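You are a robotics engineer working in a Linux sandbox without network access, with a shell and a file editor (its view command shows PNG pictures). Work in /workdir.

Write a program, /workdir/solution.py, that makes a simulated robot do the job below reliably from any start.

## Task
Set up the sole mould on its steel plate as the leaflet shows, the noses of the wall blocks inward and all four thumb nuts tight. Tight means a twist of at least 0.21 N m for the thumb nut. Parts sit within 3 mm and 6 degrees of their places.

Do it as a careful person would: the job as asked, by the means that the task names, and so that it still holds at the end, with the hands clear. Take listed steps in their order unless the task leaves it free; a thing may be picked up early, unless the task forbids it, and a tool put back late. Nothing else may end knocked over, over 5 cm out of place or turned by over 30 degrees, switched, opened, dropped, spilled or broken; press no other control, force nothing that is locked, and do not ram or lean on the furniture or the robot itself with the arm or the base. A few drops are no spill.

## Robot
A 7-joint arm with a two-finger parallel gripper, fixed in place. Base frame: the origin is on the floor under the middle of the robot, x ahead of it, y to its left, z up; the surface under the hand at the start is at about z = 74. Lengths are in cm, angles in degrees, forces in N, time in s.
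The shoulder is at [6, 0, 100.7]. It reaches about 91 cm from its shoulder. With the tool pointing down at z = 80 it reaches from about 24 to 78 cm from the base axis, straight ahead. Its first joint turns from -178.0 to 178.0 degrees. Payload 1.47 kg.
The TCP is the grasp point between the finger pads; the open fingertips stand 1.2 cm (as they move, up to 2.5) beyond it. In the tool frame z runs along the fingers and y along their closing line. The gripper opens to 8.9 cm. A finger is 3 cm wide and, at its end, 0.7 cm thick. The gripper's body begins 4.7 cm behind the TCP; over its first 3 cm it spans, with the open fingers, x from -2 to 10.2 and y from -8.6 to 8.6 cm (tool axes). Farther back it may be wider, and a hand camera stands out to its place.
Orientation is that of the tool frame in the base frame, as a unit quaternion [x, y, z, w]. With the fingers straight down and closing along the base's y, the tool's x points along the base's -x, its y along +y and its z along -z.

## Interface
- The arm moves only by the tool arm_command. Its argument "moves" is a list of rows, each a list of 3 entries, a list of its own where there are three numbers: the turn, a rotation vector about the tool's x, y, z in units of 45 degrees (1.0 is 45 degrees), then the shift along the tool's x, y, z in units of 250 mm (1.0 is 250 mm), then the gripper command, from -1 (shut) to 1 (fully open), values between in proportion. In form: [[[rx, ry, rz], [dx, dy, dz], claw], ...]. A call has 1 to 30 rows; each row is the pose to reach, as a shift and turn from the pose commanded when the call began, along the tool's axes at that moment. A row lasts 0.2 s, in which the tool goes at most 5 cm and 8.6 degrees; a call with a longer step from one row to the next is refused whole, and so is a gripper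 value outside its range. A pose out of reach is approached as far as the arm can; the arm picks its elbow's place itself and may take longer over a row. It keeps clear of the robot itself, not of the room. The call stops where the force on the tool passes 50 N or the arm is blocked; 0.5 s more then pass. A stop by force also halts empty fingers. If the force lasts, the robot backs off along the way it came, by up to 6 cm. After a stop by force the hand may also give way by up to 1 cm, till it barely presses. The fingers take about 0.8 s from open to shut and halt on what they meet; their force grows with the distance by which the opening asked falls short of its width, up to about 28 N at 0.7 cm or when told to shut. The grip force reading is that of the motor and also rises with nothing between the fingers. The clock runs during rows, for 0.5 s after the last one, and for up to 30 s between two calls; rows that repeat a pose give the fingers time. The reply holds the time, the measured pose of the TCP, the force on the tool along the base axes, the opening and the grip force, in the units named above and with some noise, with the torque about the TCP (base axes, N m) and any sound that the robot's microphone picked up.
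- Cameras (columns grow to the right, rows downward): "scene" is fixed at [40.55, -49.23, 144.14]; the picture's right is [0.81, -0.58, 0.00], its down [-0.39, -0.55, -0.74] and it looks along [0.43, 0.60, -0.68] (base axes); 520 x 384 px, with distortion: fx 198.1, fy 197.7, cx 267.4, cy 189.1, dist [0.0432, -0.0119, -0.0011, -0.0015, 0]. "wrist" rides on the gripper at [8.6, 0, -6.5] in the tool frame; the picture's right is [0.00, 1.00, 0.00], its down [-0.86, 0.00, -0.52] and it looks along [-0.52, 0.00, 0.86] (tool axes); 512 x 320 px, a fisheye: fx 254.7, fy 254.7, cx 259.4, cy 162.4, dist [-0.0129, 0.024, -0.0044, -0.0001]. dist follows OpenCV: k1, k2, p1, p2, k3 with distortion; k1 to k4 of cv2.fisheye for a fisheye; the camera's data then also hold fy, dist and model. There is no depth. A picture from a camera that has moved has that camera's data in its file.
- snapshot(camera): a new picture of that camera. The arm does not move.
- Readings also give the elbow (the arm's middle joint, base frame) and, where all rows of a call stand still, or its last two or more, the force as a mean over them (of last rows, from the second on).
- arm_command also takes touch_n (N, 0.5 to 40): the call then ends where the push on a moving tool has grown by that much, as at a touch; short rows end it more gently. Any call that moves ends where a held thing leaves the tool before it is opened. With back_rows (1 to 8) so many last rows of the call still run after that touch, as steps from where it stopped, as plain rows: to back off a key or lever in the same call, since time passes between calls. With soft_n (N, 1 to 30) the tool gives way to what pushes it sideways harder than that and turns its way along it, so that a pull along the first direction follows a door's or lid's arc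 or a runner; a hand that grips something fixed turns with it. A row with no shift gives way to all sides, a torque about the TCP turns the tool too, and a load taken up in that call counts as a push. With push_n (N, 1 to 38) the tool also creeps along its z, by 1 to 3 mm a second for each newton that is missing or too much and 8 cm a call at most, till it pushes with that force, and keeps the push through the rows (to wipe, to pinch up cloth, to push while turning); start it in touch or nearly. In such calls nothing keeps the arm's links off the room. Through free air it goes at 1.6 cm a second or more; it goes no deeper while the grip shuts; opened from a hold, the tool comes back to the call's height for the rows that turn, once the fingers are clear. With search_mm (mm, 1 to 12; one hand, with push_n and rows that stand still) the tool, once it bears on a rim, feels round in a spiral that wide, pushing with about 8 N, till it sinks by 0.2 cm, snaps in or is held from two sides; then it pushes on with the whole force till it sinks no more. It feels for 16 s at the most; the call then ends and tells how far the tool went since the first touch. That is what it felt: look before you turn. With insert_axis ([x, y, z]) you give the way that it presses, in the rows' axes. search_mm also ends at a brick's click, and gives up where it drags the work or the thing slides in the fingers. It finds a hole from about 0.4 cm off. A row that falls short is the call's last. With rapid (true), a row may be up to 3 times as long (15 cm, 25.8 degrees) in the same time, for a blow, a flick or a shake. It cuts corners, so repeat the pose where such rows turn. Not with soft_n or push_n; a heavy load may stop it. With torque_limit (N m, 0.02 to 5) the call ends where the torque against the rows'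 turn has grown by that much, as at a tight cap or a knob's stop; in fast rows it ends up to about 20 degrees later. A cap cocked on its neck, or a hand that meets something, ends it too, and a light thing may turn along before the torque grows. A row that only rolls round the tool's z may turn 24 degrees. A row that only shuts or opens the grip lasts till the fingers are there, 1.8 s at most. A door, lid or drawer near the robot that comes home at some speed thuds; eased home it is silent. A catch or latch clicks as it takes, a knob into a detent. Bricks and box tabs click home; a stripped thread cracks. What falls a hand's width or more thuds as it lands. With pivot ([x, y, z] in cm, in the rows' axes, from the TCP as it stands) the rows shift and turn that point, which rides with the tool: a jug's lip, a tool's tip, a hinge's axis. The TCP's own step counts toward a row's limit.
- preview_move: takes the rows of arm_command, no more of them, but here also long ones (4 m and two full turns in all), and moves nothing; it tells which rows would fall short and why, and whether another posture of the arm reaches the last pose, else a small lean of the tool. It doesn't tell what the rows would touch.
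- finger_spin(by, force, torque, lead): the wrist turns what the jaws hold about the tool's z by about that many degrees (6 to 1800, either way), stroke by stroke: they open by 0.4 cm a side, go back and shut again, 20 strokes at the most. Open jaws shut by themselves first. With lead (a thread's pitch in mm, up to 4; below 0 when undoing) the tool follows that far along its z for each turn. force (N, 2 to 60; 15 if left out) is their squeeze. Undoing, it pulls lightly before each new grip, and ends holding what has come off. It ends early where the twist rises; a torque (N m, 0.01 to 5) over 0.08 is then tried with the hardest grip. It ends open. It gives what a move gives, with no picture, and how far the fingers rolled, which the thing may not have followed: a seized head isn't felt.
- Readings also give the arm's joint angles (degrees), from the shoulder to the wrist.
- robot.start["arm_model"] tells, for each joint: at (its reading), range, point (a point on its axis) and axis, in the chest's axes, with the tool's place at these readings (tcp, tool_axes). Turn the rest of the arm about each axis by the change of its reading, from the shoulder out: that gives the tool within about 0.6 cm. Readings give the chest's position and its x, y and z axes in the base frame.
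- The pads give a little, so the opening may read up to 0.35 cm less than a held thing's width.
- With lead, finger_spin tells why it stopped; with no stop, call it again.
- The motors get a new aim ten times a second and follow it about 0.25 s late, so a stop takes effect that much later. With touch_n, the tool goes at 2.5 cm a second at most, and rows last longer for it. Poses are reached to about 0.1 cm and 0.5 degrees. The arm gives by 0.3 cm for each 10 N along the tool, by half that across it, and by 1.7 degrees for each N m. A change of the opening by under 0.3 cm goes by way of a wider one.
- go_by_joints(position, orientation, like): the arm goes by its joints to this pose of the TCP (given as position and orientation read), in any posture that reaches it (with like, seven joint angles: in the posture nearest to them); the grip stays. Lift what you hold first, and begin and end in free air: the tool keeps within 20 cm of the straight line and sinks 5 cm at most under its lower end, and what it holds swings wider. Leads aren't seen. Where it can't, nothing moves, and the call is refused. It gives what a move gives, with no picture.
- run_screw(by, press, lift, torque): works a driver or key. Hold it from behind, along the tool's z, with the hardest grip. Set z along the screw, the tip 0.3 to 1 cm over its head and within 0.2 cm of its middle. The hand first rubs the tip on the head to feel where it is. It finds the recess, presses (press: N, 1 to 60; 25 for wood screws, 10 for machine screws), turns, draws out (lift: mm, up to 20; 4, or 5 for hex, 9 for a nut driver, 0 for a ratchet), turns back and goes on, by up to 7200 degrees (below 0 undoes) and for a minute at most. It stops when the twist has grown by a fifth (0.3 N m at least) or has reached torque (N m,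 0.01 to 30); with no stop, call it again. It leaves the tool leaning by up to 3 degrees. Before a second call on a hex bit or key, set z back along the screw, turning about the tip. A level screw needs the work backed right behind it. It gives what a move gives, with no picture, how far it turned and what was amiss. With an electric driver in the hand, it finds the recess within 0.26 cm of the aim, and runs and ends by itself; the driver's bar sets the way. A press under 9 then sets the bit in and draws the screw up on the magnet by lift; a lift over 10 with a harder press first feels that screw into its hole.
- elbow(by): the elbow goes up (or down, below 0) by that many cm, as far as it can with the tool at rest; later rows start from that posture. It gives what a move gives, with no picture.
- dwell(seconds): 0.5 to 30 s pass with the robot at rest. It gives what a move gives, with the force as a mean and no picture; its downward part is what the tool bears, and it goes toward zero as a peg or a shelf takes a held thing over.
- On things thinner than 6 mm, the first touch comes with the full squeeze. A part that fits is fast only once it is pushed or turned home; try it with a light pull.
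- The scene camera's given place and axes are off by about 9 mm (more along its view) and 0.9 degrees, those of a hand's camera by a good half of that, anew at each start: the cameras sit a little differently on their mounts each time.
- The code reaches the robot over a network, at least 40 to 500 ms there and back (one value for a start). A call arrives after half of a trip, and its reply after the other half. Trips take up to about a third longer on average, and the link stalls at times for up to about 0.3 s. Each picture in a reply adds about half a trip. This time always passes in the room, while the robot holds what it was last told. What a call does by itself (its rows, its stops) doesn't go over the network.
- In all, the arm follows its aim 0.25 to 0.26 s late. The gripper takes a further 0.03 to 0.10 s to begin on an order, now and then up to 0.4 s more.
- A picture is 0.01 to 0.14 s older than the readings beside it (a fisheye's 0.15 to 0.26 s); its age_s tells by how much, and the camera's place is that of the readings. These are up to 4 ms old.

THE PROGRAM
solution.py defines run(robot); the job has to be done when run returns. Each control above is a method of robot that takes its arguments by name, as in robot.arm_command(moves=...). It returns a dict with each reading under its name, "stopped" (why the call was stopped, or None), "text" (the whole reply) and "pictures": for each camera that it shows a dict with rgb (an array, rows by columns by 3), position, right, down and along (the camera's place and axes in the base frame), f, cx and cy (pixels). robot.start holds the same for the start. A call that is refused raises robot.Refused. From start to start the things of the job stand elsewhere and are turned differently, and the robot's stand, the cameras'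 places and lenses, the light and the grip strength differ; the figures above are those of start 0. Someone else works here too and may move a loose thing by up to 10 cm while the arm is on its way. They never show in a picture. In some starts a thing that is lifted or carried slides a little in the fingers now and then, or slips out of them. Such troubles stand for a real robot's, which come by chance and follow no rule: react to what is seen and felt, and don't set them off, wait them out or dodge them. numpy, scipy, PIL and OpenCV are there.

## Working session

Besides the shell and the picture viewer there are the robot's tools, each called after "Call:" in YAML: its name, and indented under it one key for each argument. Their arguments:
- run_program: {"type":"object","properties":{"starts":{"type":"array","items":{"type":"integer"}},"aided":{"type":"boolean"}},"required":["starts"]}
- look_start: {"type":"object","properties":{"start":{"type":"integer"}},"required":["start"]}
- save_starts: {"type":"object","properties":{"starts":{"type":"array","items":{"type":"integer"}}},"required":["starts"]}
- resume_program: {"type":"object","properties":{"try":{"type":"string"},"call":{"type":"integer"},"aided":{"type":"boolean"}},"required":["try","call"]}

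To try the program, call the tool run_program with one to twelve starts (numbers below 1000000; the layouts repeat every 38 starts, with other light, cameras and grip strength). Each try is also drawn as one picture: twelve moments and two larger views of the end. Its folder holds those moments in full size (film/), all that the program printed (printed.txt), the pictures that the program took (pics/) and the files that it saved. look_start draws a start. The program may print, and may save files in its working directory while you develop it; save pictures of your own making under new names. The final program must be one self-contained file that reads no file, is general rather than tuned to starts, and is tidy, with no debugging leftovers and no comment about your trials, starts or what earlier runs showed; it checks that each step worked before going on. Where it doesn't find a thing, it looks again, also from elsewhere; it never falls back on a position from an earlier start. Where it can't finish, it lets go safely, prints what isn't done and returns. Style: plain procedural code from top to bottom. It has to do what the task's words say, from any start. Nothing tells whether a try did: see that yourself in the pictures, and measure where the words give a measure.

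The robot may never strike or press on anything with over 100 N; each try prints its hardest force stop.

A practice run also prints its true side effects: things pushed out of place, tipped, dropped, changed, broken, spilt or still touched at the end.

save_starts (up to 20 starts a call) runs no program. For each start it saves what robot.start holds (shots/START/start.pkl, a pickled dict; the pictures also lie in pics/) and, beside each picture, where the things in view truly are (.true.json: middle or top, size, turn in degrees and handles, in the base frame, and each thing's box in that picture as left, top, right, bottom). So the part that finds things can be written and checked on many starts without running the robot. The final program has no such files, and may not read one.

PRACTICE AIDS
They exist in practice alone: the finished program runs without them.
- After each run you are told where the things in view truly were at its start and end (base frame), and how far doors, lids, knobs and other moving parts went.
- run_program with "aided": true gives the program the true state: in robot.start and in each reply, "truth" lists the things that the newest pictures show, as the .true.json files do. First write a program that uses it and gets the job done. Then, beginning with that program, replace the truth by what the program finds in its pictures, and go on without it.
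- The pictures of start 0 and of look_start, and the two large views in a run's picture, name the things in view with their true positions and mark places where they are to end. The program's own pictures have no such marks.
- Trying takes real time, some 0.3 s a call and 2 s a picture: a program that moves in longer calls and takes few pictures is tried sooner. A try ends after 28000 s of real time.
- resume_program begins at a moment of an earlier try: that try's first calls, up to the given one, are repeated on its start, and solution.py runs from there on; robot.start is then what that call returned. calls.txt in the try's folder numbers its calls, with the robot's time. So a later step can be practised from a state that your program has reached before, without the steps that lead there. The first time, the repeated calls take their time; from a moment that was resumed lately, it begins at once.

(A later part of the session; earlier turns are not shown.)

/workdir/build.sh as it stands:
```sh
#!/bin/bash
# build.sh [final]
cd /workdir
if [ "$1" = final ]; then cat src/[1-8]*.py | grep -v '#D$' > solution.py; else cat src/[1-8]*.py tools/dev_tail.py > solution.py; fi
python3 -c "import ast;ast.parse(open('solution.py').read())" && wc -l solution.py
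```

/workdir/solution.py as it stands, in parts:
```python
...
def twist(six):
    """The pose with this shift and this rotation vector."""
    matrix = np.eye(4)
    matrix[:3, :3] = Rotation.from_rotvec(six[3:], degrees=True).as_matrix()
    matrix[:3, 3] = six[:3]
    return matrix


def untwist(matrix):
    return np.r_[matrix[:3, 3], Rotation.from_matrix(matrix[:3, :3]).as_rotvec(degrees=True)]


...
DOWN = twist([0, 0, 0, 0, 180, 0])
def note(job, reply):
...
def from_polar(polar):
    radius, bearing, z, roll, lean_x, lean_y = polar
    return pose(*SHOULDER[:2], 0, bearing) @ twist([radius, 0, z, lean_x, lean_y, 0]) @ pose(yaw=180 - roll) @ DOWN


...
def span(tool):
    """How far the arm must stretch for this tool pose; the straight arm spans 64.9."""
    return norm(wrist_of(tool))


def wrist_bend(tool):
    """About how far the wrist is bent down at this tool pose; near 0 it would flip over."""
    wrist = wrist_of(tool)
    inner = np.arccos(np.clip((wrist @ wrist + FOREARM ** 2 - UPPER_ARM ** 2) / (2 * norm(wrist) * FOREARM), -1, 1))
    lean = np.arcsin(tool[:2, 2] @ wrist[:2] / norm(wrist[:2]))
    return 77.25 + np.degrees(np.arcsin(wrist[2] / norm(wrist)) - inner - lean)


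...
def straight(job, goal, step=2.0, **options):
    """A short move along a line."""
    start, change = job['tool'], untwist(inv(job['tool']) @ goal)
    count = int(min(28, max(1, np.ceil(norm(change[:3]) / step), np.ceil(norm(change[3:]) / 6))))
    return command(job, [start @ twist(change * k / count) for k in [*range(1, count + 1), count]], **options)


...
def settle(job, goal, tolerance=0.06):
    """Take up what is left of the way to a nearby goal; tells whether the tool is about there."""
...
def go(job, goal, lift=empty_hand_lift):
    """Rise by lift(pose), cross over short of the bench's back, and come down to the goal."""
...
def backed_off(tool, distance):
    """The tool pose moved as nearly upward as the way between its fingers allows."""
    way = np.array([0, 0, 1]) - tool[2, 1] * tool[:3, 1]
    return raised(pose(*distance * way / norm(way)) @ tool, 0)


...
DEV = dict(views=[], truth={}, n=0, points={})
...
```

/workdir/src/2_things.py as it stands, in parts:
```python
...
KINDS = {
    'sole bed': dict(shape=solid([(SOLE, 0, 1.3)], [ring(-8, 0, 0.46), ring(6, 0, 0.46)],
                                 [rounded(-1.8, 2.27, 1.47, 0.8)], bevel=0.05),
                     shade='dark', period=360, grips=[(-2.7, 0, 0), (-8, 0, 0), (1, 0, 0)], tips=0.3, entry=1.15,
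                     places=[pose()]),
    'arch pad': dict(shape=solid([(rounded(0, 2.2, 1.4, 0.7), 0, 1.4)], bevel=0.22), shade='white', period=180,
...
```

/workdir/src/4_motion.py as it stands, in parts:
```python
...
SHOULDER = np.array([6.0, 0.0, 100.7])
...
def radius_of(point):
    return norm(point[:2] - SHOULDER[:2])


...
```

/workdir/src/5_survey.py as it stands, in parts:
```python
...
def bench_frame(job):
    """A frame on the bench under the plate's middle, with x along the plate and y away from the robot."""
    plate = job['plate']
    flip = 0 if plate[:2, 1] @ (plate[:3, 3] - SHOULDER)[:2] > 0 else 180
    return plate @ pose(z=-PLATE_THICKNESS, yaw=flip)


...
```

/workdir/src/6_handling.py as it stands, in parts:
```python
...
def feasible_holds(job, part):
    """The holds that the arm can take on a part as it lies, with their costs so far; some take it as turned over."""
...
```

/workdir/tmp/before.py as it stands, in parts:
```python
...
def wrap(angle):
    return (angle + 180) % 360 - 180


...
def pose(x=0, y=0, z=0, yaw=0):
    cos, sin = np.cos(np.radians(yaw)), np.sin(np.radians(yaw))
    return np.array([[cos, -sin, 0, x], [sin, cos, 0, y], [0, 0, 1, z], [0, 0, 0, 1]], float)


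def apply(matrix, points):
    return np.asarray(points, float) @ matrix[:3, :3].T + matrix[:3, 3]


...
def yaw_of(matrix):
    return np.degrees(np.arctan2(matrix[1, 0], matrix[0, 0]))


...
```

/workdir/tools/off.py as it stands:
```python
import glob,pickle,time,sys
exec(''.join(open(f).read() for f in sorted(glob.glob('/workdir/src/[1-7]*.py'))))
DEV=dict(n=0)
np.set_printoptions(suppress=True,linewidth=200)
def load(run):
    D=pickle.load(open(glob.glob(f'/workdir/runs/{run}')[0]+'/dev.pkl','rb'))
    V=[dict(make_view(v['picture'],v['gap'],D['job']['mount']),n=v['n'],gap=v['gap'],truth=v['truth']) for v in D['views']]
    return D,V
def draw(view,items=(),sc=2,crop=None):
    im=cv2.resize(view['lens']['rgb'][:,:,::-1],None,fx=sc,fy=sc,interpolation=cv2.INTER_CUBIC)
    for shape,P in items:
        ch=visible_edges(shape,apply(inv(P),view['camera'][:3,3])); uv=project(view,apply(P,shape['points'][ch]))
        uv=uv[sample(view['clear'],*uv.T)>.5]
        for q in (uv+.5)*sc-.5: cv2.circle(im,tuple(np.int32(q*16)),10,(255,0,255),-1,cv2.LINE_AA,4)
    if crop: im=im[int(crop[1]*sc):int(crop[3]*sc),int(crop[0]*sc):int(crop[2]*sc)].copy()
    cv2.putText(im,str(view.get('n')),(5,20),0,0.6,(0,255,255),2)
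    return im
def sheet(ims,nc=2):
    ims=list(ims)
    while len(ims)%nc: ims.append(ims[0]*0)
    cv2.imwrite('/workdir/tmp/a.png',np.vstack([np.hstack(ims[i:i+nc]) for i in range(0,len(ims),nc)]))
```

```bash
cd /workdir && grep -A22 '^arch pad \[37.8' runs/028_start34/log.txt | cut -c1-200; echo; grep -A16 '^red wall block \[78.4  0.8' runs/028_start35/log.txt | cut -c1-200; echo;  grep -A16 '^green wall block \[56.8  2. ' runs/028_start35/log.txt | cut -c1-200; echo; grep -A16 '^arch pad \[ 2.3' runs/028_start37/log.txt | cut -c1-200; grep -A10 '^arch pad' runs/028_start36/log.txt | cut -c1-200
```

```text
arch pad [37.8 25.9 74. ] r 41.0 tilt 0 ((0, 0, 0), 0, 0, 0, 0) 0.1 direct 126
   untwine [  9.  -8.  29. 136.   5.  51. -60.] [ 39.  -8.   0. 136.   0.  51. -56.] [ 39.  -7.  -0. 136.   0.  51. -56.] 130
   measure [ 0.06  0.09 -1.38] [0.91] 132 
   measure [0.05 0.   0.71] [0.76] 134 
   at grasp [ 0.01  0.05  0.05  0.08  0.08 -0.03] None
   held [-0.04 -0.03 -0.04 -0.08 -0.08  0.77] 0.61 138 2.82 2.73 
  #140 STOP arm_command stopped in row 15: the held thing left the tool; the commanded pose is now the measured one
   SLIPPED [-21.8  -1.6   5.9] 140 stopped in row 15: the held thing left the tool; the commanded pose is now the measured one
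   FIND arch pad [([49.5, 10.5, 74.0], 0.87, 0.93)]
   untwine [  45.   -1.  -29.  129.   -0.   51. -107.] [  16.   -1.    0.  129.    0.   51. -108.] [  45.   -1.  -29.  129.   -0.   51. -107.] 146
   FIND arch pad [([49.5, 10.5, 74.0], 0.9, 0.9)]
   untwine [ 42.   4. -28. 124.   3.  52.  -2.] [ 14.   4.   0. 124.   0.  52.   0.] [ 19.   4.  -5. 124.   1.  52.  -0.] 151
   FIND arch pad [([49.5, 10.5, 74.0], 0.89, 0.89)]
   FIND arch pad [([49.5, 10.5, 74.0], 0.9, 0.88)]
   ANYHOW arch pad [49.5 10.5 74.  -0.5  0.1 31.1] tilt 0 0.59 0.88 9
   FOUND arch pad [49.5 10.5 74.7] tilt 0 0.88 157 
arch pad [49.5 10.5 74. ] r 44.7 tilt 0 ((0, 0, 0), 180, 0, 0, 0) 1.7 direct 157
   measure [-0.03  0.    0.41] [0.73] 161 
   measure [ 0.    0.05 -0.66] [0.85] 163 
   at grasp [ 0.05  0.02 -0.07 -0.06  0.22 -0.38] None
   held [-0.06 -0.01  0.11 -0.03  0.11 -0.19] 0.63 166 2.78 2.73 
   hold 0.29 [-0.12  0.81] 0.72 170 2.78 
   hover [-0.04 -0.02  1.04  0.04 -0.36 -0.17]

red wall block [78.4  0.8 74. ] r 72.4 tilt 0 ((0, 0, 90), 0, 6, 0, 0) 1.8 direct 190
   untwine [ 12.  62. -31.  37.  23.  80.  42.] [ 1. 62.  0. 37.  0. 79. 48.] [ 3. 60. -3. 38. -2. 79. 50.] 194
   measure [ 0.01  0.03 -0.41] [1.0] 196 
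   measure [-0.01  0.01  0.77] [0.91] 198 
   at grasp [ 0.09 -0.14 -0.05 -0.03 -0.1  -0.19] None
   held [-0.09  0.03  0.05 -0.    0.1   0.23] 0.93 202 5.31 5.28 
  #203 STOP arm_command stopped in row 3: the held thing left the tool; the commanded pose is now the measured one
   SLIPPED [47.7 -3.3  3.1] 203 stopped in row 3: the held thing left the tool; the commanded pose is now the measured one
   FIND red wall block [([78.4, 0.2, 74.0], 0.81, 0.94)]
   untwine [ -10.   55.   26.   49.  -22.   75. -100.] [   2.   55.    0.   49.    0.   73. -108.] [   2.   53.    1.   50.   -1.   73. -108.] 210
   FIND red wall block [([78.4, 0.3, 74.0], 0.83, 0.94)]
   FIND red wall block [([78.4, 0.3, 74.0], 0.81, 0.93)]
   untwine [ 14.  56. -33.  50.  28.  76.  98.] [ -1.  56.   0.  50.   0.  72. 108.] [ -0.  53.  -2.  51.   2.  72. 108.] 219
   FIND red wall block [([78.4, 0.3, 74.0], 0.83, 0.95)]
   ANYHOW red wall block [78.4  0.3 74.  -0.2 -0.4 44.2] tilt 0 0.77 0.95 2
   FOUND red wall block [78.4  0.3 75.4] tilt 0 0.95 221 
red wall block [78.4  0.3 74. ] r 72.4 tilt 0 ((0, 0, 90), 180, -6, 0, 0) 9.4 direct 221

green wall block [56.8  2.  74. ] r 50.8 tilt 0 ((0, 0, 90), 180, 0, 0, 0) 0.2 direct 288
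   untwine [ 34.  13. -33. 115.   9.  54. -80.] [  2.  13.   0. 115.   0.  54. -73.] [  1.  11.   2. 115.  -0.  54. -73.] 291
   measure [-0.   -0.01 -0.14] [0.98] 293 
   measure [ 0.06  0.   -0.65] [0.94] 295 
   at grasp [-0.06 -0.07 -0.    0.09  0.07  0.2 ] None
   held [ 0.04 -0.02  0.02 -0.09 -0.07  0.64] 0.91 299 4.6 4.58 
  #300 STOP arm_command stopped in row 3: the held thing left the tool; the commanded pose is now the measured one
   SLIPPED [ 32.6 -18.6   3.1] 300 stopped in row 3: the held thing left the tool; the commanded pose is now the measured one
   FIND green wall block [([56.8, 2.0, 74.0], 0.74, 0.94)]
   FIND green wall block [([56.9, 2.0, 74.0], 0.78, 0.85)]
   FIND green wall block [([56.8, 2.0, 74.0], 0.77, 0.8)]
   FIND green wall block [([56.8, 2.1, 74.0], 0.75, 0.87)]
   ANYHOW green wall block [ 56.8   2.1  74.1   0.7  -0.2 -15.4] tilt 1 0.72 0.94 1
   FOUND green wall block [56.8  2.1 75.4] tilt 0 0.87 316 
green wall block [ 3.3 71.2 74. ] r 71.3 tilt 0 ((0, 0, 90), 0, 0, 0, 0) 0.5 direct 316
   untwine [ 83.  62.  27.  36. -24.  85.  -2.] [92. 62.  0. 36.  0. 83. -8.] [92. 60.  0. 37.  0. 84. -8.] 321
   measure [ 0.01  0.02 -0.16] [0.97] 323 

arch pad [ 2.3 51.7 74. ] r 51.8 tilt 0 ((0, 0, 0), 180, 0, 0, 0) 0.1 direct 61
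   untwine [ 57.  17.  40. 112. -13.  56. -35.] [ 94.  17.   0. 112.   0.  55. -44.] [ 91.  13.   3. 112.  -0.  55. -44.] 64
   measure [0.01 0.01 1.36] [0.91] 66 
   measure [-0.   -0.03  0.28] [0.68] 68 
   at grasp [-0.08  0.02 -0.04  0.08  0.22  0.04] None
   held [-0.12  0.02  0.09  0.   -0.    0.62] 0.61 71 2.8 2.73 
   hold 0.37 [-0.51  5.32] 0.59 76 2.8 
   hover [ 0.02  0.    1.01  0.1  -0.03 -0.3 ]
   down [ 0.02 -0.    0.68  0.   -0.06  0.03] [-1.4, -0.2, 1.4] 79
   search [ 0.23 -0.16  0.67  1.11 -0.2  -0.35] [2.7, 9.2, 7.0] 80 
   SLIPPED [-1.4 -0.1  3. ] 82 None
   untwine [ 70.  -8. -25. 142.  -7.  20.   5.] [ 45.  -8.   0. 142.   0.  20.  -0.] [ 50.  -7.  -5. 142.  -0.  20.  -0.] 87
   FIND arch pad [([47.1, 33.5, 74.0], 0.93, 0.69)]
   FIND arch pad [([46.5, 34.4, 74.0], 0.73, 0.36), ([57.9, 51.4, 74.0], 0.36, 0.39)]
   FIND arch pad [([46.5, 34.4, 74.0], 0.73, 0.26), ([27.1, 44.7, 74.0], 0.43, 0.46)]
   ANYHOW arch pad [ 47.1  34.1  76.4  -9.1 -22.9 146.7] tilt 18 0.8 0.94 9
   FIND arch pad [([47.6, 33.2, 74.0], 0.81, 0.52)]
arch pad [ 7.  46.7 74. ] r 46.7 tilt 0 ((0, 0, 0), 180, 0, 0, 0) 0.2 direct 63
   untwine [ 51.   5.  38. 124.  -4.  52.  66.] [ 89.   5.   0. 124.   0.  52.  62.] [ 86.   4.   3. 124.  -0.  52.  63.] 66
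   measure [ 0.05 -0.08  0.54] [0.82] 68 
   measure [ 0.02 -0.01 -0.56] [0.69] 70 
   at grasp [ 0.02 -0.04  0.05  0.03 -0.11 -0.15] None
   held [-0.03  0.04 -0.03 -0.03  0.11 -0.24] 0.66 75 2.8 2.73 
   hold 0.46 [-0.36  4.06] 0.68 79 2.8 
   hover [-0.   -0.03  1.02  0.17 -0.13  0.35]
   down [ 0.01 -0.1   0.93  0.11  0.59  0.1 ] [-0.6, -1.3, 1.2] 82
   search [ 0.02 -0.05  0.45 -0.46 -1.22 -2.1 ] [2.4, -9.9, 10.4] 83 
   hold 0.68 [ 0.38 -5.45] 1.0 86 2.8 
```

```bash
cd /workdir && cat > tmp/cover.py <<'E'
exec(open('/workdir/tools/off.py').read())
job=dict(plate=pose(50,40,75.4,-45),tall=np.zeros((0,3)),loose=[],placed=[],rests=[])
names=sys.argv[1:] or ['toe pad','red wall block','green wall block','arch pad','thumb nut']
for name in names:
    print(name)
    for r in (76,79,81,83,84,85,86,87,88,89,90):
        row=''
        for yaw in range(0,360,10):
            part=dict(name=name,pose=pose(6+r,0,74,yaw),failed=[])
            H=feasible_holds(job,part)
            row+='.' if not H else '%x'%min(15,int(min(h['cost'] for h in H)))
        print(r,row,flush=True)
E
time python3 tmp/cover.py; grep -h '   hold ' runs/01[567]*/log.txt runs/02[234]*/log.txt | python3 -c "
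import sys,re
for l in sys.stdin:
    m=re.match(r'\s*hold (\S+) \[\s*(\S+)\s+(\S+)\s*\] (\S+)',l)
    if not m: continue
    s,z,p,b=map(float,m.groups())
    if b>s+.2 and (abs(z)>.17 or abs(p)>4): print(l.rstrip())
" | cut -c1-150
```

```text
toe pad
76 444444433333333444444433333333333334
79 455555554444455666666655444444444444
81 555555555555556766666765555554444444
83 5555555555556799bb7bb997655555544455
84 6555555566566aa.......aa665665555555
85 65555555666a7.b.......b.7a6665555555
86 67555556aa...b.........b...aa6555556
87 77755566ac.................ca6655566
88 87776668a...................a8666777
89 8887777cc...................cc777788
90 d888cd.........................dc888
red wall block
76 111111111111111111111111111111111111
79 111122111111122111111122111111122111
81 222222222122222222222222222122222222
83 222354222222243222222234222222245322
84 223377322222375322422357322222377332
85 444577544244599543234599544244577544
86 4.9.9..94449...9944499...94449..9.9.
87 ................5...5...............
88 ....................................
89 ....................................
90 ....................................
green wall block
76 111111111111111111111111111111111111
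79 111122111111122111111122111111122111
81 222222222122222222222222222122222222
83 222354222222243222222234222222245322
84 223377322222375322422357322222377332
85 444579544244599543234599544244597544
86 4.9.9..944499..9944499..994449..9.9.
87 ................5...5...............
88 ....................................
89 ....................................
90 ....................................
arch pad
76 111111111111111111111111111111111111
79 111122111111122111111122111111122111
81 112222222122222221112222222122222221
83 222233222222233222222233222222233222
84 422377322222377322422377322222377322
85 224499544244599442224499544244599442
86 4499..9944499..9944499..9944499..994
87 ....................................
88 ....................................
89 ....................................
90 ....................................
thumb nut
76 111111111111111111111111111111111111
79 111111111111111111111111111111111111
81 211211211211211211211211211211211211
83 222222222222222222222222222222222222
84 222222222222222222222222222222222222
85 322322322322322322322322322322322322
86 ....................................
87 ....................................
88 ....................................
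89 ....................................
90 ....................................
   hold 0.6 [-0.42  2.69] 0.9 374 3.18 TRUE [ 0.2  0.  -0.3] yaw -0 tilt 2
   hold 0.23 [-0.19 -5.78] 0.85 621 2.77 TRUE [0.1 0.1 2. ] yaw 0 tilt 180
   hold 0.1 [-0.42  0.13] 0.92 628 2.61 TRUE [-0.2  0.   2.1] yaw 0 tilt 180
   hold 0.16 [-0.37  0.9 ] 0.98 710 2.61 TRUE [ 0.  -0.1  2.1] yaw 0 tilt 180
   hold 0.18 [-0.36  0.31] 0.94 845 2.58 TRUE [ 0.1 -0.   2.2] yaw 0 tilt 180
   hold 0.09 [0.41 0.66] 0.84 196 5.3 TRUE [0.  0.1 0.4] yaw -0 tilt 0
   hold 0.08 [0.51 0.65] 0.79 263 5.39 TRUE [ 0.  -0.   0.6] yaw -0 tilt 0
   hold 0.2 [-0.22  7.82] 0.63 99 2.78 TRUE [ 0.1  0.  -0.2] yaw 0 tilt 0
   hold 0.29 [-0.4   2.76] 0.58 123 2.79 TRUE [ 0.1  0.  -0.2] yaw -1 tilt 0
   hold 0.24 [0.37 0.5 ] 0.62 242 4.66 TRUE [-0.   0.   0.5] yaw -0 tilt 0
   hold 0.07 [ 0.66 -0.2 ] 0.57 325 5.24 TRUE [0.3 0.1 0.5] yaw -2 tilt 0
   hold 0.34 [0.09 4.36] 0.68 100 2.77 TRUE [0.1 0.  0. ] yaw 1 tilt 180
   hold 0.17 [0.24 0.11] 0.5 128 4.69 TRUE [ 0.1 -0.1  0.3] yaw -0 tilt 0
   hold 0.16 [ 0.46 -0.05] 0.98 167 5.29 TRUE [ 0.1 -0.   0.5] yaw -1 tilt 0
   hold 0.13 [0.33 0.13] 0.92 208 5.28 TRUE [ 0.2 -0.1  0.4] yaw 0 tilt 0
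   hold 0.12 [ 0.27 -0.46] 0.9 288 5.4 TRUE [ 0.1 -0.1  0.3] yaw -1 tilt 0
   hold 0.17 [ 0.31 -0.64] 0.79 353 4.58 TRUE [ 0.  -0.1  0.4] yaw -0 tilt 1
   hold 0.48 [ 0.2 11.3] 0.86 301 5.41 TRUE [-0.   0.   0.1] yaw -1 tilt 0
   hold 0.57 [ 0.12 -5.18] 0.79 542 3.19 TRUE [-0.  -0.1  0. ] yaw -0 tilt 6
   hold 0.34 [ 0.18 10.12] 0.58 250 4.0 TRUE [ 0.1  0.  -0.2] yaw -1 tilt 180
   hold 0.08 [0.46 0.16] 0.87 242 5.4 TRUE [ 0.1 -0.1  0.5] yaw -0 tilt 0
   hold 0.19 [0.32 0.13] 0.81 222 5.41 TRUE [0.1 0.  0.3] yaw 2 tilt 0
   hold 0.15 [0.45 0.11] 0.8 288 4.58 TRUE [ 0.  -0.   0.5] yaw 1 tilt 0
   hold 0.12 [0.34 0.04] 0.85 205 5.4 TRUE [0.  0.  0.4] yaw -1 tilt 0
   hold 0.16 [ 0.28 -0.35] 0.85 253 4.59 TRUE [-0.  -0.1  0.3] yaw -2 tilt 0
   hold 0.04 [ 0.36 -0.17] 0.98 408 2.62
real	0m49.476s
user	0m49.557s
sys	0m0.116s
```

```bash
cd /workdir && cat > tmp/lay2.py <<'E'
exec(open('/workdir/tools/off.py').read())
L=pickle.load(open('tmp/layouts.pkl','rb'))
S=[];PP=[]
for s,th in L.items():
    pl=[t for t in th if t['name']=='mould plate'][0]
    P=pose(*pl['centre'][:2],75.4,pl['yaw']); F=bench_frame(dict(plate=P))
    S.append(apply(inv(F),SHOULDER)[:2])
    ps=[(t['name'],apply(inv(F),t['centre'])[:2]) for t in th if t['name'] in KINDS]
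    PP.append(ps)
    print(s,S[-1].round(0),'flip',round(wrap(yaw_of(F)-pl['yaw'])),[(n[:4],p.round(0).tolist()) for n,p in ps if n in('toe pad','heel pad')], 'plate r',round(radius_of(P[:3,3]),1), 'bench yaw', round(yaw_of(F)))
R={}
for s in S:
    for ps in PP:
        for n in KINDS:
            R.setdefault(n,[]).append(max(norm(p-s) for m,p in ps if m==n))
for n,r in R.items(): r=np.array(r); print(n,[(k,round((r>k).mean(),3)) for k in (80,84,86,88,90,92)])
E
python3 tmp/lay2.py
```

```text
0 [ -6. -60.] flip 0 [('heel', [-34.0, 9.0]), ('toe ', [47.0, -28.0])] plate r 59.8 bench yaw -40
1 [  4. -63.] flip 0 [('heel', [-35.0, -2.0]), ('toe ', [31.0, 14.0])] plate r 63.0 bench yaw -55
2 [ -6. -54.] flip -180 [('heel', [-46.0, -5.0]), ('toe ', [30.0, 20.0])] plate r 54.8 bench yaw -44
3 [  3. -45.] flip 0 [('heel', [-31.0, 2.0]), ('toe ', [32.0, 20.0])] plate r 45.0 bench yaw -86
4 [ -4. -52.] flip 0 [('heel', [-35.0, 7.0]), ('toe ', [33.0, -14.0])] plate r 52.6 bench yaw -85
5 [  9. -64.] flip -180 [('heel', [-37.0, -4.0]), ('toe ', [32.0, 15.0])] plate r 64.9 bench yaw -55
6 [  6. -59.] flip 0 [('heel', [-43.0, -9.0]), ('toe ', [36.0, 10.0])] plate r 59.0 bench yaw -52
7 [ -4. -47.] flip 0 [('heel', [-52.0, -0.0]), ('toe ', [40.0, 4.0])] plate r 47.2 bench yaw -95
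8 [  1. -48.] flip 0 [('heel', [-35.0, 2.0]), ('toe ', [35.0, 4.0])] plate r 48.5 bench yaw -46
9 [ -8. -44.] flip -180 [('heel', [-41.0, 9.0]), ('toe ', [43.0, 9.0])] plate r 44.8 bench yaw -90
10 [  1. -52.] flip 0 [('heel', [-32.0, 7.0]), ('toe ', [44.0, 2.0])] plate r 51.9 bench yaw -46
11 [ -2. -59.] flip 0 [('heel', [-36.0, 4.0]), ('toe ', [40.0, 6.0])] plate r 59.4 bench yaw -45
12 [-14. -52.] flip 0 [('heel', [-46.0, -6.0]), ('toe ', [32.0, 19.0])] plate r 53.5 bench yaw -45
13 [ 16. -54.] flip -180 [('heel', [-35.0, -10.0]), ('toe ', [33.0, 20.0])] plate r 56.2 bench yaw -63
14 [ 16. -47.] flip 0 [('heel', [-35.0, -0.0]), ('toe ', [25.0, 24.0])] plate r 50.1 bench yaw -98
15 [ -5. -55.] flip -180 [('heel', [-42.0, 11.0]), ('toe ', [45.0, -3.0])] plate r 55.5 bench yaw -44
16 [-22. -47.] flip -180 [('heel', [-38.0, -3.0]), ('toe ', [43.0, 4.0])] plate r 51.8 bench yaw -85
17 [-13. -49.] flip 0 [('heel', [-46.0, -4.0]), ('toe ', [47.0, 4.0])] plate r 50.3 bench yaw -95
18 [ -6. -51.] flip 0 [('heel', [-42.0, 8.0]), ('toe ', [27.0, 20.0])] plate r 51.6 bench yaw -42
19 [ -5. -54.] flip 0 [('heel', [-41.0, 5.0]), ('toe ', [32.0, -8.0])] plate r 54.3 bench yaw -48
33 [-13. -55.] flip 0 [('toe ', [38.0, 15.0]), ('heel', [-44.0, 1.0])] plate r 56.5 bench yaw -46
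34 [-15. -45.] flip 0 [('toe ', [39.0, 6.0]), ('heel', [-46.0, 8.0])] plate r 47.4 bench yaw -88
35 [  1. -58.] flip 0 [('toe ', [35.0, 15.0]), ('heel', [-36.0, 5.0])] plate r 58.0 bench yaw -49
36 [ -3. -58.] flip 0 [('toe ', [47.0, 9.0]), ('heel', [-37.0, 2.0])] plate r 58.4 bench yaw -45
37 [-17. -51.] flip 0 [('toe ', [48.0, -10.0]), ('heel', [-32.0, 10.0])] plate r 53.8 bench yaw -33
sole bed [(80, np.float64(0.0)), (84, np.float64(0.0)), (86, np.float64(0.0)), (88, np.float64(0.0)), (90, np.float64(0.0)), (92, np.float64(0.0))]
arch pad [(80, np.float64(0.003)), (84, np.float64(0.002)), (86, np.float64(0.0)), (88, np.float64(0.0)), (90, np.float64(0.0)), (92, np.float64(0.0))]
heel pad [(80, np.float64(0.075)), (84, np.float64(0.032)), (86, np.float64(0.018)), (88, np.float64(0.008)), (90, np.float64(0.003)), (92, np.float64(0.0))]
toe pad [(80, np.float64(0.314)), (84, np.float64(0.13)), (86, np.float64(0.062)), (88, np.float64(0.011)), (90, np.float64(0.0)), (92, np.float64(0.0))]
red wall block [(80, np.float64(0.16)), (84, np.float64(0.078)), (86, np.float64(0.04)), (88, np.float64(0.026)), (90, np.float64(0.008)), (92, np.float64(0.002))]
blue wall block [(80, np.float64(0.122)), (84, np.float64(0.064)), (86, np.float64(0.042)), (88, np.float64(0.03)), (90, np.float64(0.014)), (92, np.float64(0.01))]
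green wall block [(80, np.float64(0.029)), (84, np.float64(0.008)), (86, np.float64(0.002)), (88, np.float64(0.0)), (90, np.float64(0.0)), (92, np.float64(0.0))]
slotted cover [(80, np.float64(0.002)), (84, np.float64(0.0)), (86, np.float64(0.0)), (88, np.float64(0.0)), (90, np.float64(0.0)), (92, np.float64(0.0))]
thumb nut [(80, np.float64(0.053)), (84, np.float64(0.019)), (86, np.float64(0.01)), (88, np.float64(0.003)), (90, np.float64(0.003)), (92, np.float64(0.0))]
```

View /workdir/tmp/a.png

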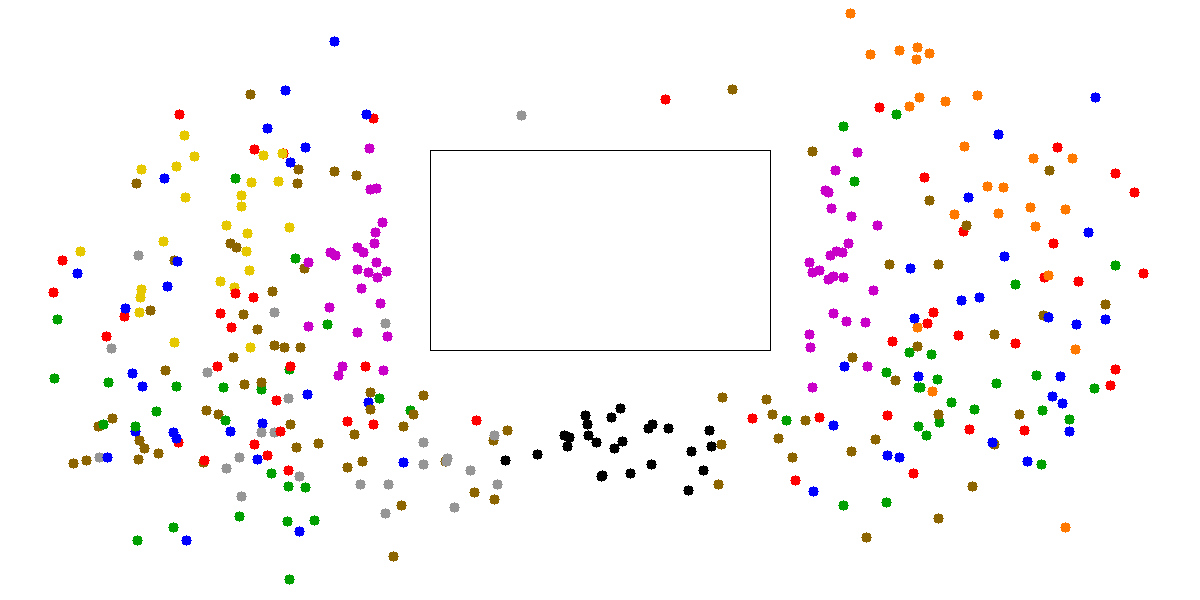

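```bash
cd /workdir && ./build.sh && cat > tools/leantest.py <<'E'

def _run(robot):
    job = dict(robot=robot, mount=np.eye(4), opening=5.0, inner=np.inf, held=None, loose=[], placed=[], rests=[], tall=np.zeros((0, 3)))
    DEV['J'] = job
    note(job, robot.start)
    def at(lean, off, z, limit=64.4, az=2):
        t = pose(6, 0, 0, az) @ pose(70, 0, z, off) @ twist([0, 0, 0, 0, -lean, 0]) @ pose(yaw=180) @ DOWN
        while span(t) < limit: t = pose(*0.02 * pose(yaw=az)[:3, 0]) @ t
        return t
    def show(tag, g):
        print(tag, 'r', round(radius_of(g[:3, 3]), 1), 'bend', round(wrist_bend(g)), 'err', untwist(inv(g) @ job['tool']).round(2), np.round(job['reading']['joint angles']), 't', job['reading']['t'])
    for lean, off, limit in [(42, 0, 64.4), (48, 0, 64.4), (54, 0, 64.4), (60, 0, 64.4), (54, 0, 64.8), (48, 15, 64.4), (54, 15, 64.4), (48, 30, 64.4), (54, -30, 64.4), (48, -45, 64.4), (60, 15, 64.4)]:
        g = at(lean, off, 80, limit)
        go(job, backed_off(g, 8)); show('over %s' % [lean, off, limit], backed_off(g, 8))
        straight(job, backed_off(g, 3.8), step=2.5); settle(job, backed_off(g, 3.8), 0.12)
        straight(job, g, step=0.5, touch_n=5); show('  at', g)
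        settle(job, g, 0.1); show('  settled', g)
        straight(job, backed_off(job['tool'], 6), step=3)
        home = from_polar([60, 0, 90, 0, 0, -20]); go(job, home); show('  home', home)
E
cat tools/leantest.py >> solution.py
```

```text
1533 solution.py
```

Call:
run_program:
  starts: [33]
  aided: true

```text
start 33: the program ran to its end; ended at 178 s after 107 calls; force stops 0; side effects: none; picture: runs/029_start33/film.png
truly, at the start (base frame, cm): mould plate middle [54.7, 28.5, 77.1], turned -46.0 degrees; sole bed middle [38.2, 17.3, 74.6], turned 135.0 degrees; arch pad middle [18.2, 40.5, 74.7], turned 30.0 degrees; heel pad middle [25.2, 60.8, 75.4], turned -160.0 degrees; toe pad middle [91.9, 11.8, 75.4], turned -141.0 degrees; red wall block middle [62.5, -3.7, 75.4], turned -73.0 degrees; blue wall block middle [74.7, 4.8, 75.4], turned 169.0 degrees; green wall block middle [80.8, -3.9, 75.4], turned -5.0 degrees; slotted cover middle [73.7, 14.6, 75.4], turned 44.0 degrees; red wall block middle [48.6, 54.0, 75.4], turned 45.0 degrees; blue wall block middle [11.9, 46.3, 75.4], turned -141.0 degrees; green wall block middle [12.3, 63.0, 75.4], turned 70.0 degrees; slotted cover middle [33.7, 48.8, 75.4], turned 36.0 degrees; thumb nut middle [21.3, 35.7, 74.7], turned 164.0 degrees; thumb nut middle [8.9, 52.3, 74.7], turned 1.0 degrees; thumb nut middle [56.5, 1.9, 74.7], turned -106.0 degrees
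truly, at the end (base frame, cm): mould plate middle [54.7, 28.5, 77.1], turned -46.0 degrees; sole bed middle [38.2, 17.3, 74.6], turned 135.0 degrees; arch pad middle [18.2, 40.5, 74.7], turned 30.0 degrees; heel pad middle [25.2, 60.8, 75.4], turned -160.0 degrees; toe pad middle [91.9, 11.8, 75.4], turned -141.0 degrees; red wall block middle [62.5, -3.7, 75.4], turned -73.0 degrees; blue wall block middle [74.7, 4.8, 75.4], turned 169.0 degrees; green wall block middle [80.8, -3.9, 75.4], turned -5.0 degrees; slotted cover middle [73.7, 14.6, 75.4], turned 44.0 degrees; red wall block middle [48.6, 54.0, 75.4], turned 45.0 degrees; blue wall block middle [11.9, 46.3, 75.4], turned -141.0 degrees; green wall block middle [12.3, 63.0, 75.4], turned 70.0 degrees; slotted cover middle [33.7, 48.8, 75.4], turned 36.0 degrees; thumb nut middle [21.3, 35.7, 74.7], turned 164.0 degrees; thumb nut middle [8.9, 52.3, 74.7], turned 1.0 degrees; thumb nut middle [56.5, 1.9, 74.7], turned -106.0 degrees
  home r 60.0 bend 29 err [ 0.07  0.08  0.02 -0.09 -0.08 -0.13] [  7.  17.  -8. 114.   4.  29.  -3.] t 177.9
real 78 s, cpu 3 s, 106 calls
```

```bash
cd /workdir && cut -c1-220 runs/029_start33/log.txt
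```

```text
  #3 out of reach, approached as far as the arm can: row 1
   untwine [ 170.  -72. -145.   39.  -45.   35.   16.] [  2. -72.   0.  39.   0.  29.   0.] [ 171.  -71. -151.   39.  -38.   33.   14.] 3
over [42, 0, 64.4] r 86.2 bend 27 err [ 0.06 -0.01 -0.02 -0.3   0.2   0.04] [ 171.  -72. -152.   40.  -39.   31.   15.] t 9.1
  at r 86.2 bend 22 err [-0.06 -0.13  0.08 -0.15  0.09 -0.02] [ 172.  -84. -147.   32.  -47.   28.   17.] t 15.0
  settled r 86.2 bend 22 err [ 0.03  0.03 -0.05 -0.01 -0.16  0.28] [ 172.  -84. -147.   32.  -47.   28.   16.] t 16.1
   untwine [ 129.  -28. -125.  112.  -38.   36.   25.] [ -0. -28.   0. 112.   0.  29.  -1.] [  0.  17.  -0. 114.   0.  29.  -1.] 13
  home r 60.0 bend 29 err [ 0.13  0.37 -0.02  0.06 -0.08 -0.34] [  0.  17.  -0. 114.   0.  29.  -1.] t 24.6
over [48, 0, 64.4] r 87.1 bend 17 err [ 0.14  0.12 -0.05 -0.06  0.41  0.09] [ 2. 70. -0. 45.  0. 17.  0.] t 28.6
  at r 87.1 bend 14 err [ 0.21  0.05 -0.02  0.01 -0.2   0.25] [ 2. 82.  0. 35.  0. 15.  0.] t 33.4
  settled r 87.1 bend 14 err [ 0.02  0.01 -0.03  0.3  -0.2  -0.12] [ 2. 81.  1. 37.  0. 14. -1.] t 36.5
  home r 60.0 bend 29 err [ 0.01 -0.09  0.26  0.09  0.39  0.13] [  0.  17.  -0. 114.   0.  28.   0.] t 41.8
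over [54, 0, 64.4] r 87.7 bend 8 err [ 0.02  0.04  0.09  0.29 -0.25 -0.04] [ 2. 71.  1. 47. -0.  8. -0.] t 45.6
  at r 87.7 bend 6 err [-0.1  -0.12  0.15 -0.02 -0.1  -0.2 ] [ 2. 84. -0. 35. -0.  6.  0.] t 50.2
  settled r 87.7 bend 6 err [ 0.03 -0.08  0.    0.33  0.16  0.37] [ 2. 83.  1. 37.  0.  6. -0.] t 53.0
  home r 60.0 bend 29 err [ 0.01 -0.05 -0.07  0.09 -0.08  0.13] [  0.  17.  -0. 114.   0.  29.   0.] t 58.4
over [60, 0, 64.4] r 87.8 bend -2 err [-0.04  0.08  0.03 -0.09 -0.25  0.23] [ 2. 71.  0. 50. -0. -1.  0.] t 62.3
  at r 87.8 bend -3 err [ 0.02 -0.05  0.02  0.19 -0.   -0.27] [ 2. 86.  0. 36. -0. -2.  0.] t 67.0
  settled r 87.8 bend -3 err [ 0.02 -0.05  0.02  0.19 -0.   -0.27] [ 2. 86.  0. 36. -0. -2.  0.] t 67.0
  home r 60.0 bend 29 err [ 0.14 -0.28 -0.18  0.3   0.04  0.29] [  0.  17.   0. 114.   0.  29.   0.] t 72.4
over [54, 0, 64.8] r 88.1 bend 10 err [-0.13  0.01  0.05 -0.02  0.15 -0.2 ] [ 2. 72.  0. 44. -0.  9.  0.] t 76.2
  at r 88.1 bend 10 err [ 0.12 -0.14 -0.05 -0.07 -0.1   0.42] [ 2. 88. -0. 27. -0. 11.  1.] t 81.0
  settled r 88.1 bend 10 err [-0.03  0.01 -0.05 -0.02  0.25 -0.2 ] [ 2. 87.  0. 30. -0.  9.  0.] t 82.0
  home r 60.0 bend 29 err [ 0.17 -0.14 -0.09 -0.02 -0.08  0.11] [  0.  17.  -0. 114.   0.  29.   0.] t 87.1
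over [48, 15, 64.4] r 86.7 bend 21 err [ 0.02 -0.1   0.04 -0.15  0.34 -0.09] [ -6.  70.  16.  44.   6.  21. -28.] t 90.9
  at r 86.7 bend 17 err [-0.05  0.08  0.08  0.15 -0.5   0.1 ] [ -5.  82.  18.  34.   5.  20. -31.] t 95.8
  settled r 86.7 bend 17 err [ 0.04  0.08 -0.01 -0.14  0.19 -0.07] [ -5.  81.  18.  36.   6.  18. -32.] t 96.8
  home r 60.0 bend 29 err [ 0.13  0.25 -0.15 -0.13 -0.08  0.09] [  0.  17.  -0. 114.   0.  29.  -0.] t 102.0
   untwine [ -9.  69.  22.  48.   6.  14. -32.] [  2.  69.   0.  48.   0.  14. -15.] [ -9.  69.  22.  48.   6.  14. -32.] 61
over [54, 15, 64.4] r 87.4 bend 13 err [-0.   -0.04  0.09  0.26  0.06  0.22] [ -8.  72.  23.  46.   6.  13. -33.] t 106.8
  at r 87.4 bend 10 err [ 0.01 -0.1  -0.07 -0.21  0.11  0.1 ] [ -7.  83.  25.  38.   5.  10. -37.] t 111.5
  settled r 87.4 bend 10 err [ 0.   -0.02  0.09  0.11 -0.01 -0.24] [ -7.  85.  25.  35.   5.  12. -38.] t 112.6
  home r 60.0 bend 29 err [-0.07  0.04  0.02  0.19  0.04  0.27] [  0.  17.  -0. 114.   0.  29.  -0.] t 117.8
   untwine [-11.  71.  26.  40.  11.  34. -50.] [  2.  71.   0.  40.   0.  34. -30.] [-10.  70.  22.  39.  16.  35. -52.] 71
over [48, 30, 64.4] r 85.3 bend 31 err [ 0.05  0.11  0.01 -0.26 -0.09  0.01] [-10.  71.  22.  42.  17.  32. -53.] t 122.5
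  at r 85.3 bend 27 err [-0.03 -0.06 -0.03  0.32 -0.31 -0.25] [ -9.  81.  24.  35.  17.  30. -58.] t 126.2
  settled r 85.3 bend 27 err [-0.03 -0.06 -0.03  0.32 -0.31 -0.25] [ -9.  81.  24.  35.  17.  30. -58.] t 126.2
  home r 60.0 bend 29 err [ 0.01 -0.12  0.14  0.09  0.17  0.13] [  5.  17.  -5. 114.   3.  28.  -2.] t 131.4
   untwine [ 20.  71. -36.  46.  -9.  26.  55.] [ 2. 71.  0. 46.  0. 26. 30.] [ 19.  70. -33.  46. -13.  26.  57.] 79
over [54, -30, 64.4] r 86.0 bend 24 err [-0.1   0.04  0.12 -0.16  0.   -0.01] [ 19.  73. -33.  44. -13.  25.  58.] t 136.1
  at r 86.0 bend 21 err [ 0.07 -0.07 -0.06  0.28  0.05 -0.32] [ 17.  84. -35.  37. -13.  23.  63.] t 140.8
  settled r 86.0 bend 21 err [ 0.01 -0.07 -0.02  0.35 -0.22  0.47] [ 17.  84. -35.  36. -13.  23.  63.] t 141.8
  home r 60.0 bend 29 err [ 0.1  -0.04 -0.08 -0.09  0.15 -0.13] [  1.  17.  -1. 114.  -0.  29.   0.] t 147.0
   untwine [ 19.  71. -30.  38. -16.  48.  67.] [ 2. 71.  0. 38.  0. 48. 45.] [ 20.  71. -30.  38. -16.  48.  67.] 89
over [48, -45, 64.4] r 82.7 bend 44 err [-0.02  0.02  0.06 -0.27  0.05  0.06] [ 20.  72. -30.  39. -17.  46.  69.] t 151.8
  at r 82.7 bend 39 err [-0.03  0.04 -0.1   0.16  0.03 -0.02] [ 19.  79. -31.  38. -17.  40.  74.] t 155.5
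  settled r 82.7 bend 39 err [-0.04 -0.05  0.06  0.16  0.03 -0.02] [ 19.  80. -31.  36. -17.  41.  73.] t 156.6
  home r 60.0 bend 29 err [ 0.06 -0.   -0.02 -0.21  0.04 -0.15] [ -3.  17.   3. 114.  -2.  29.   2.] t 161.9
   untwine [-12.  72.  30.  50.   0.   6. -34.] [  2.  72.   0.  50.   0.   6. -15.] [-10.  71.  28.  49.   9.   6. -40.] 98
over [60, 15, 64.4] r 87.7 bend 4 err [ 0.02  0.1  -0.01 -0.04 -0.07  0.12] [-11.  74.  29.  48.   8.   5. -41.] t 166.9
  at r 87.7 bend 3 err [-0.1  -0.08  0.11 -0.14 -0.08  0.06] [ -8.  87.  33.  36.   6.   5. -46.] t 171.7
  settled r 87.7 bend 3 err [-0.02 -0.08 -0.03 -0.13  0.35  0.16] [ -9.  87.  35.  38.   6.   4. -47.] t 172.7
  home r 60.0 bend 29 err [ 0.07  0.08  0.02 -0.09 -0.08 -0.13] [  7.  17.  -8. 114.   4.  29.  -3.] t 177.9
```

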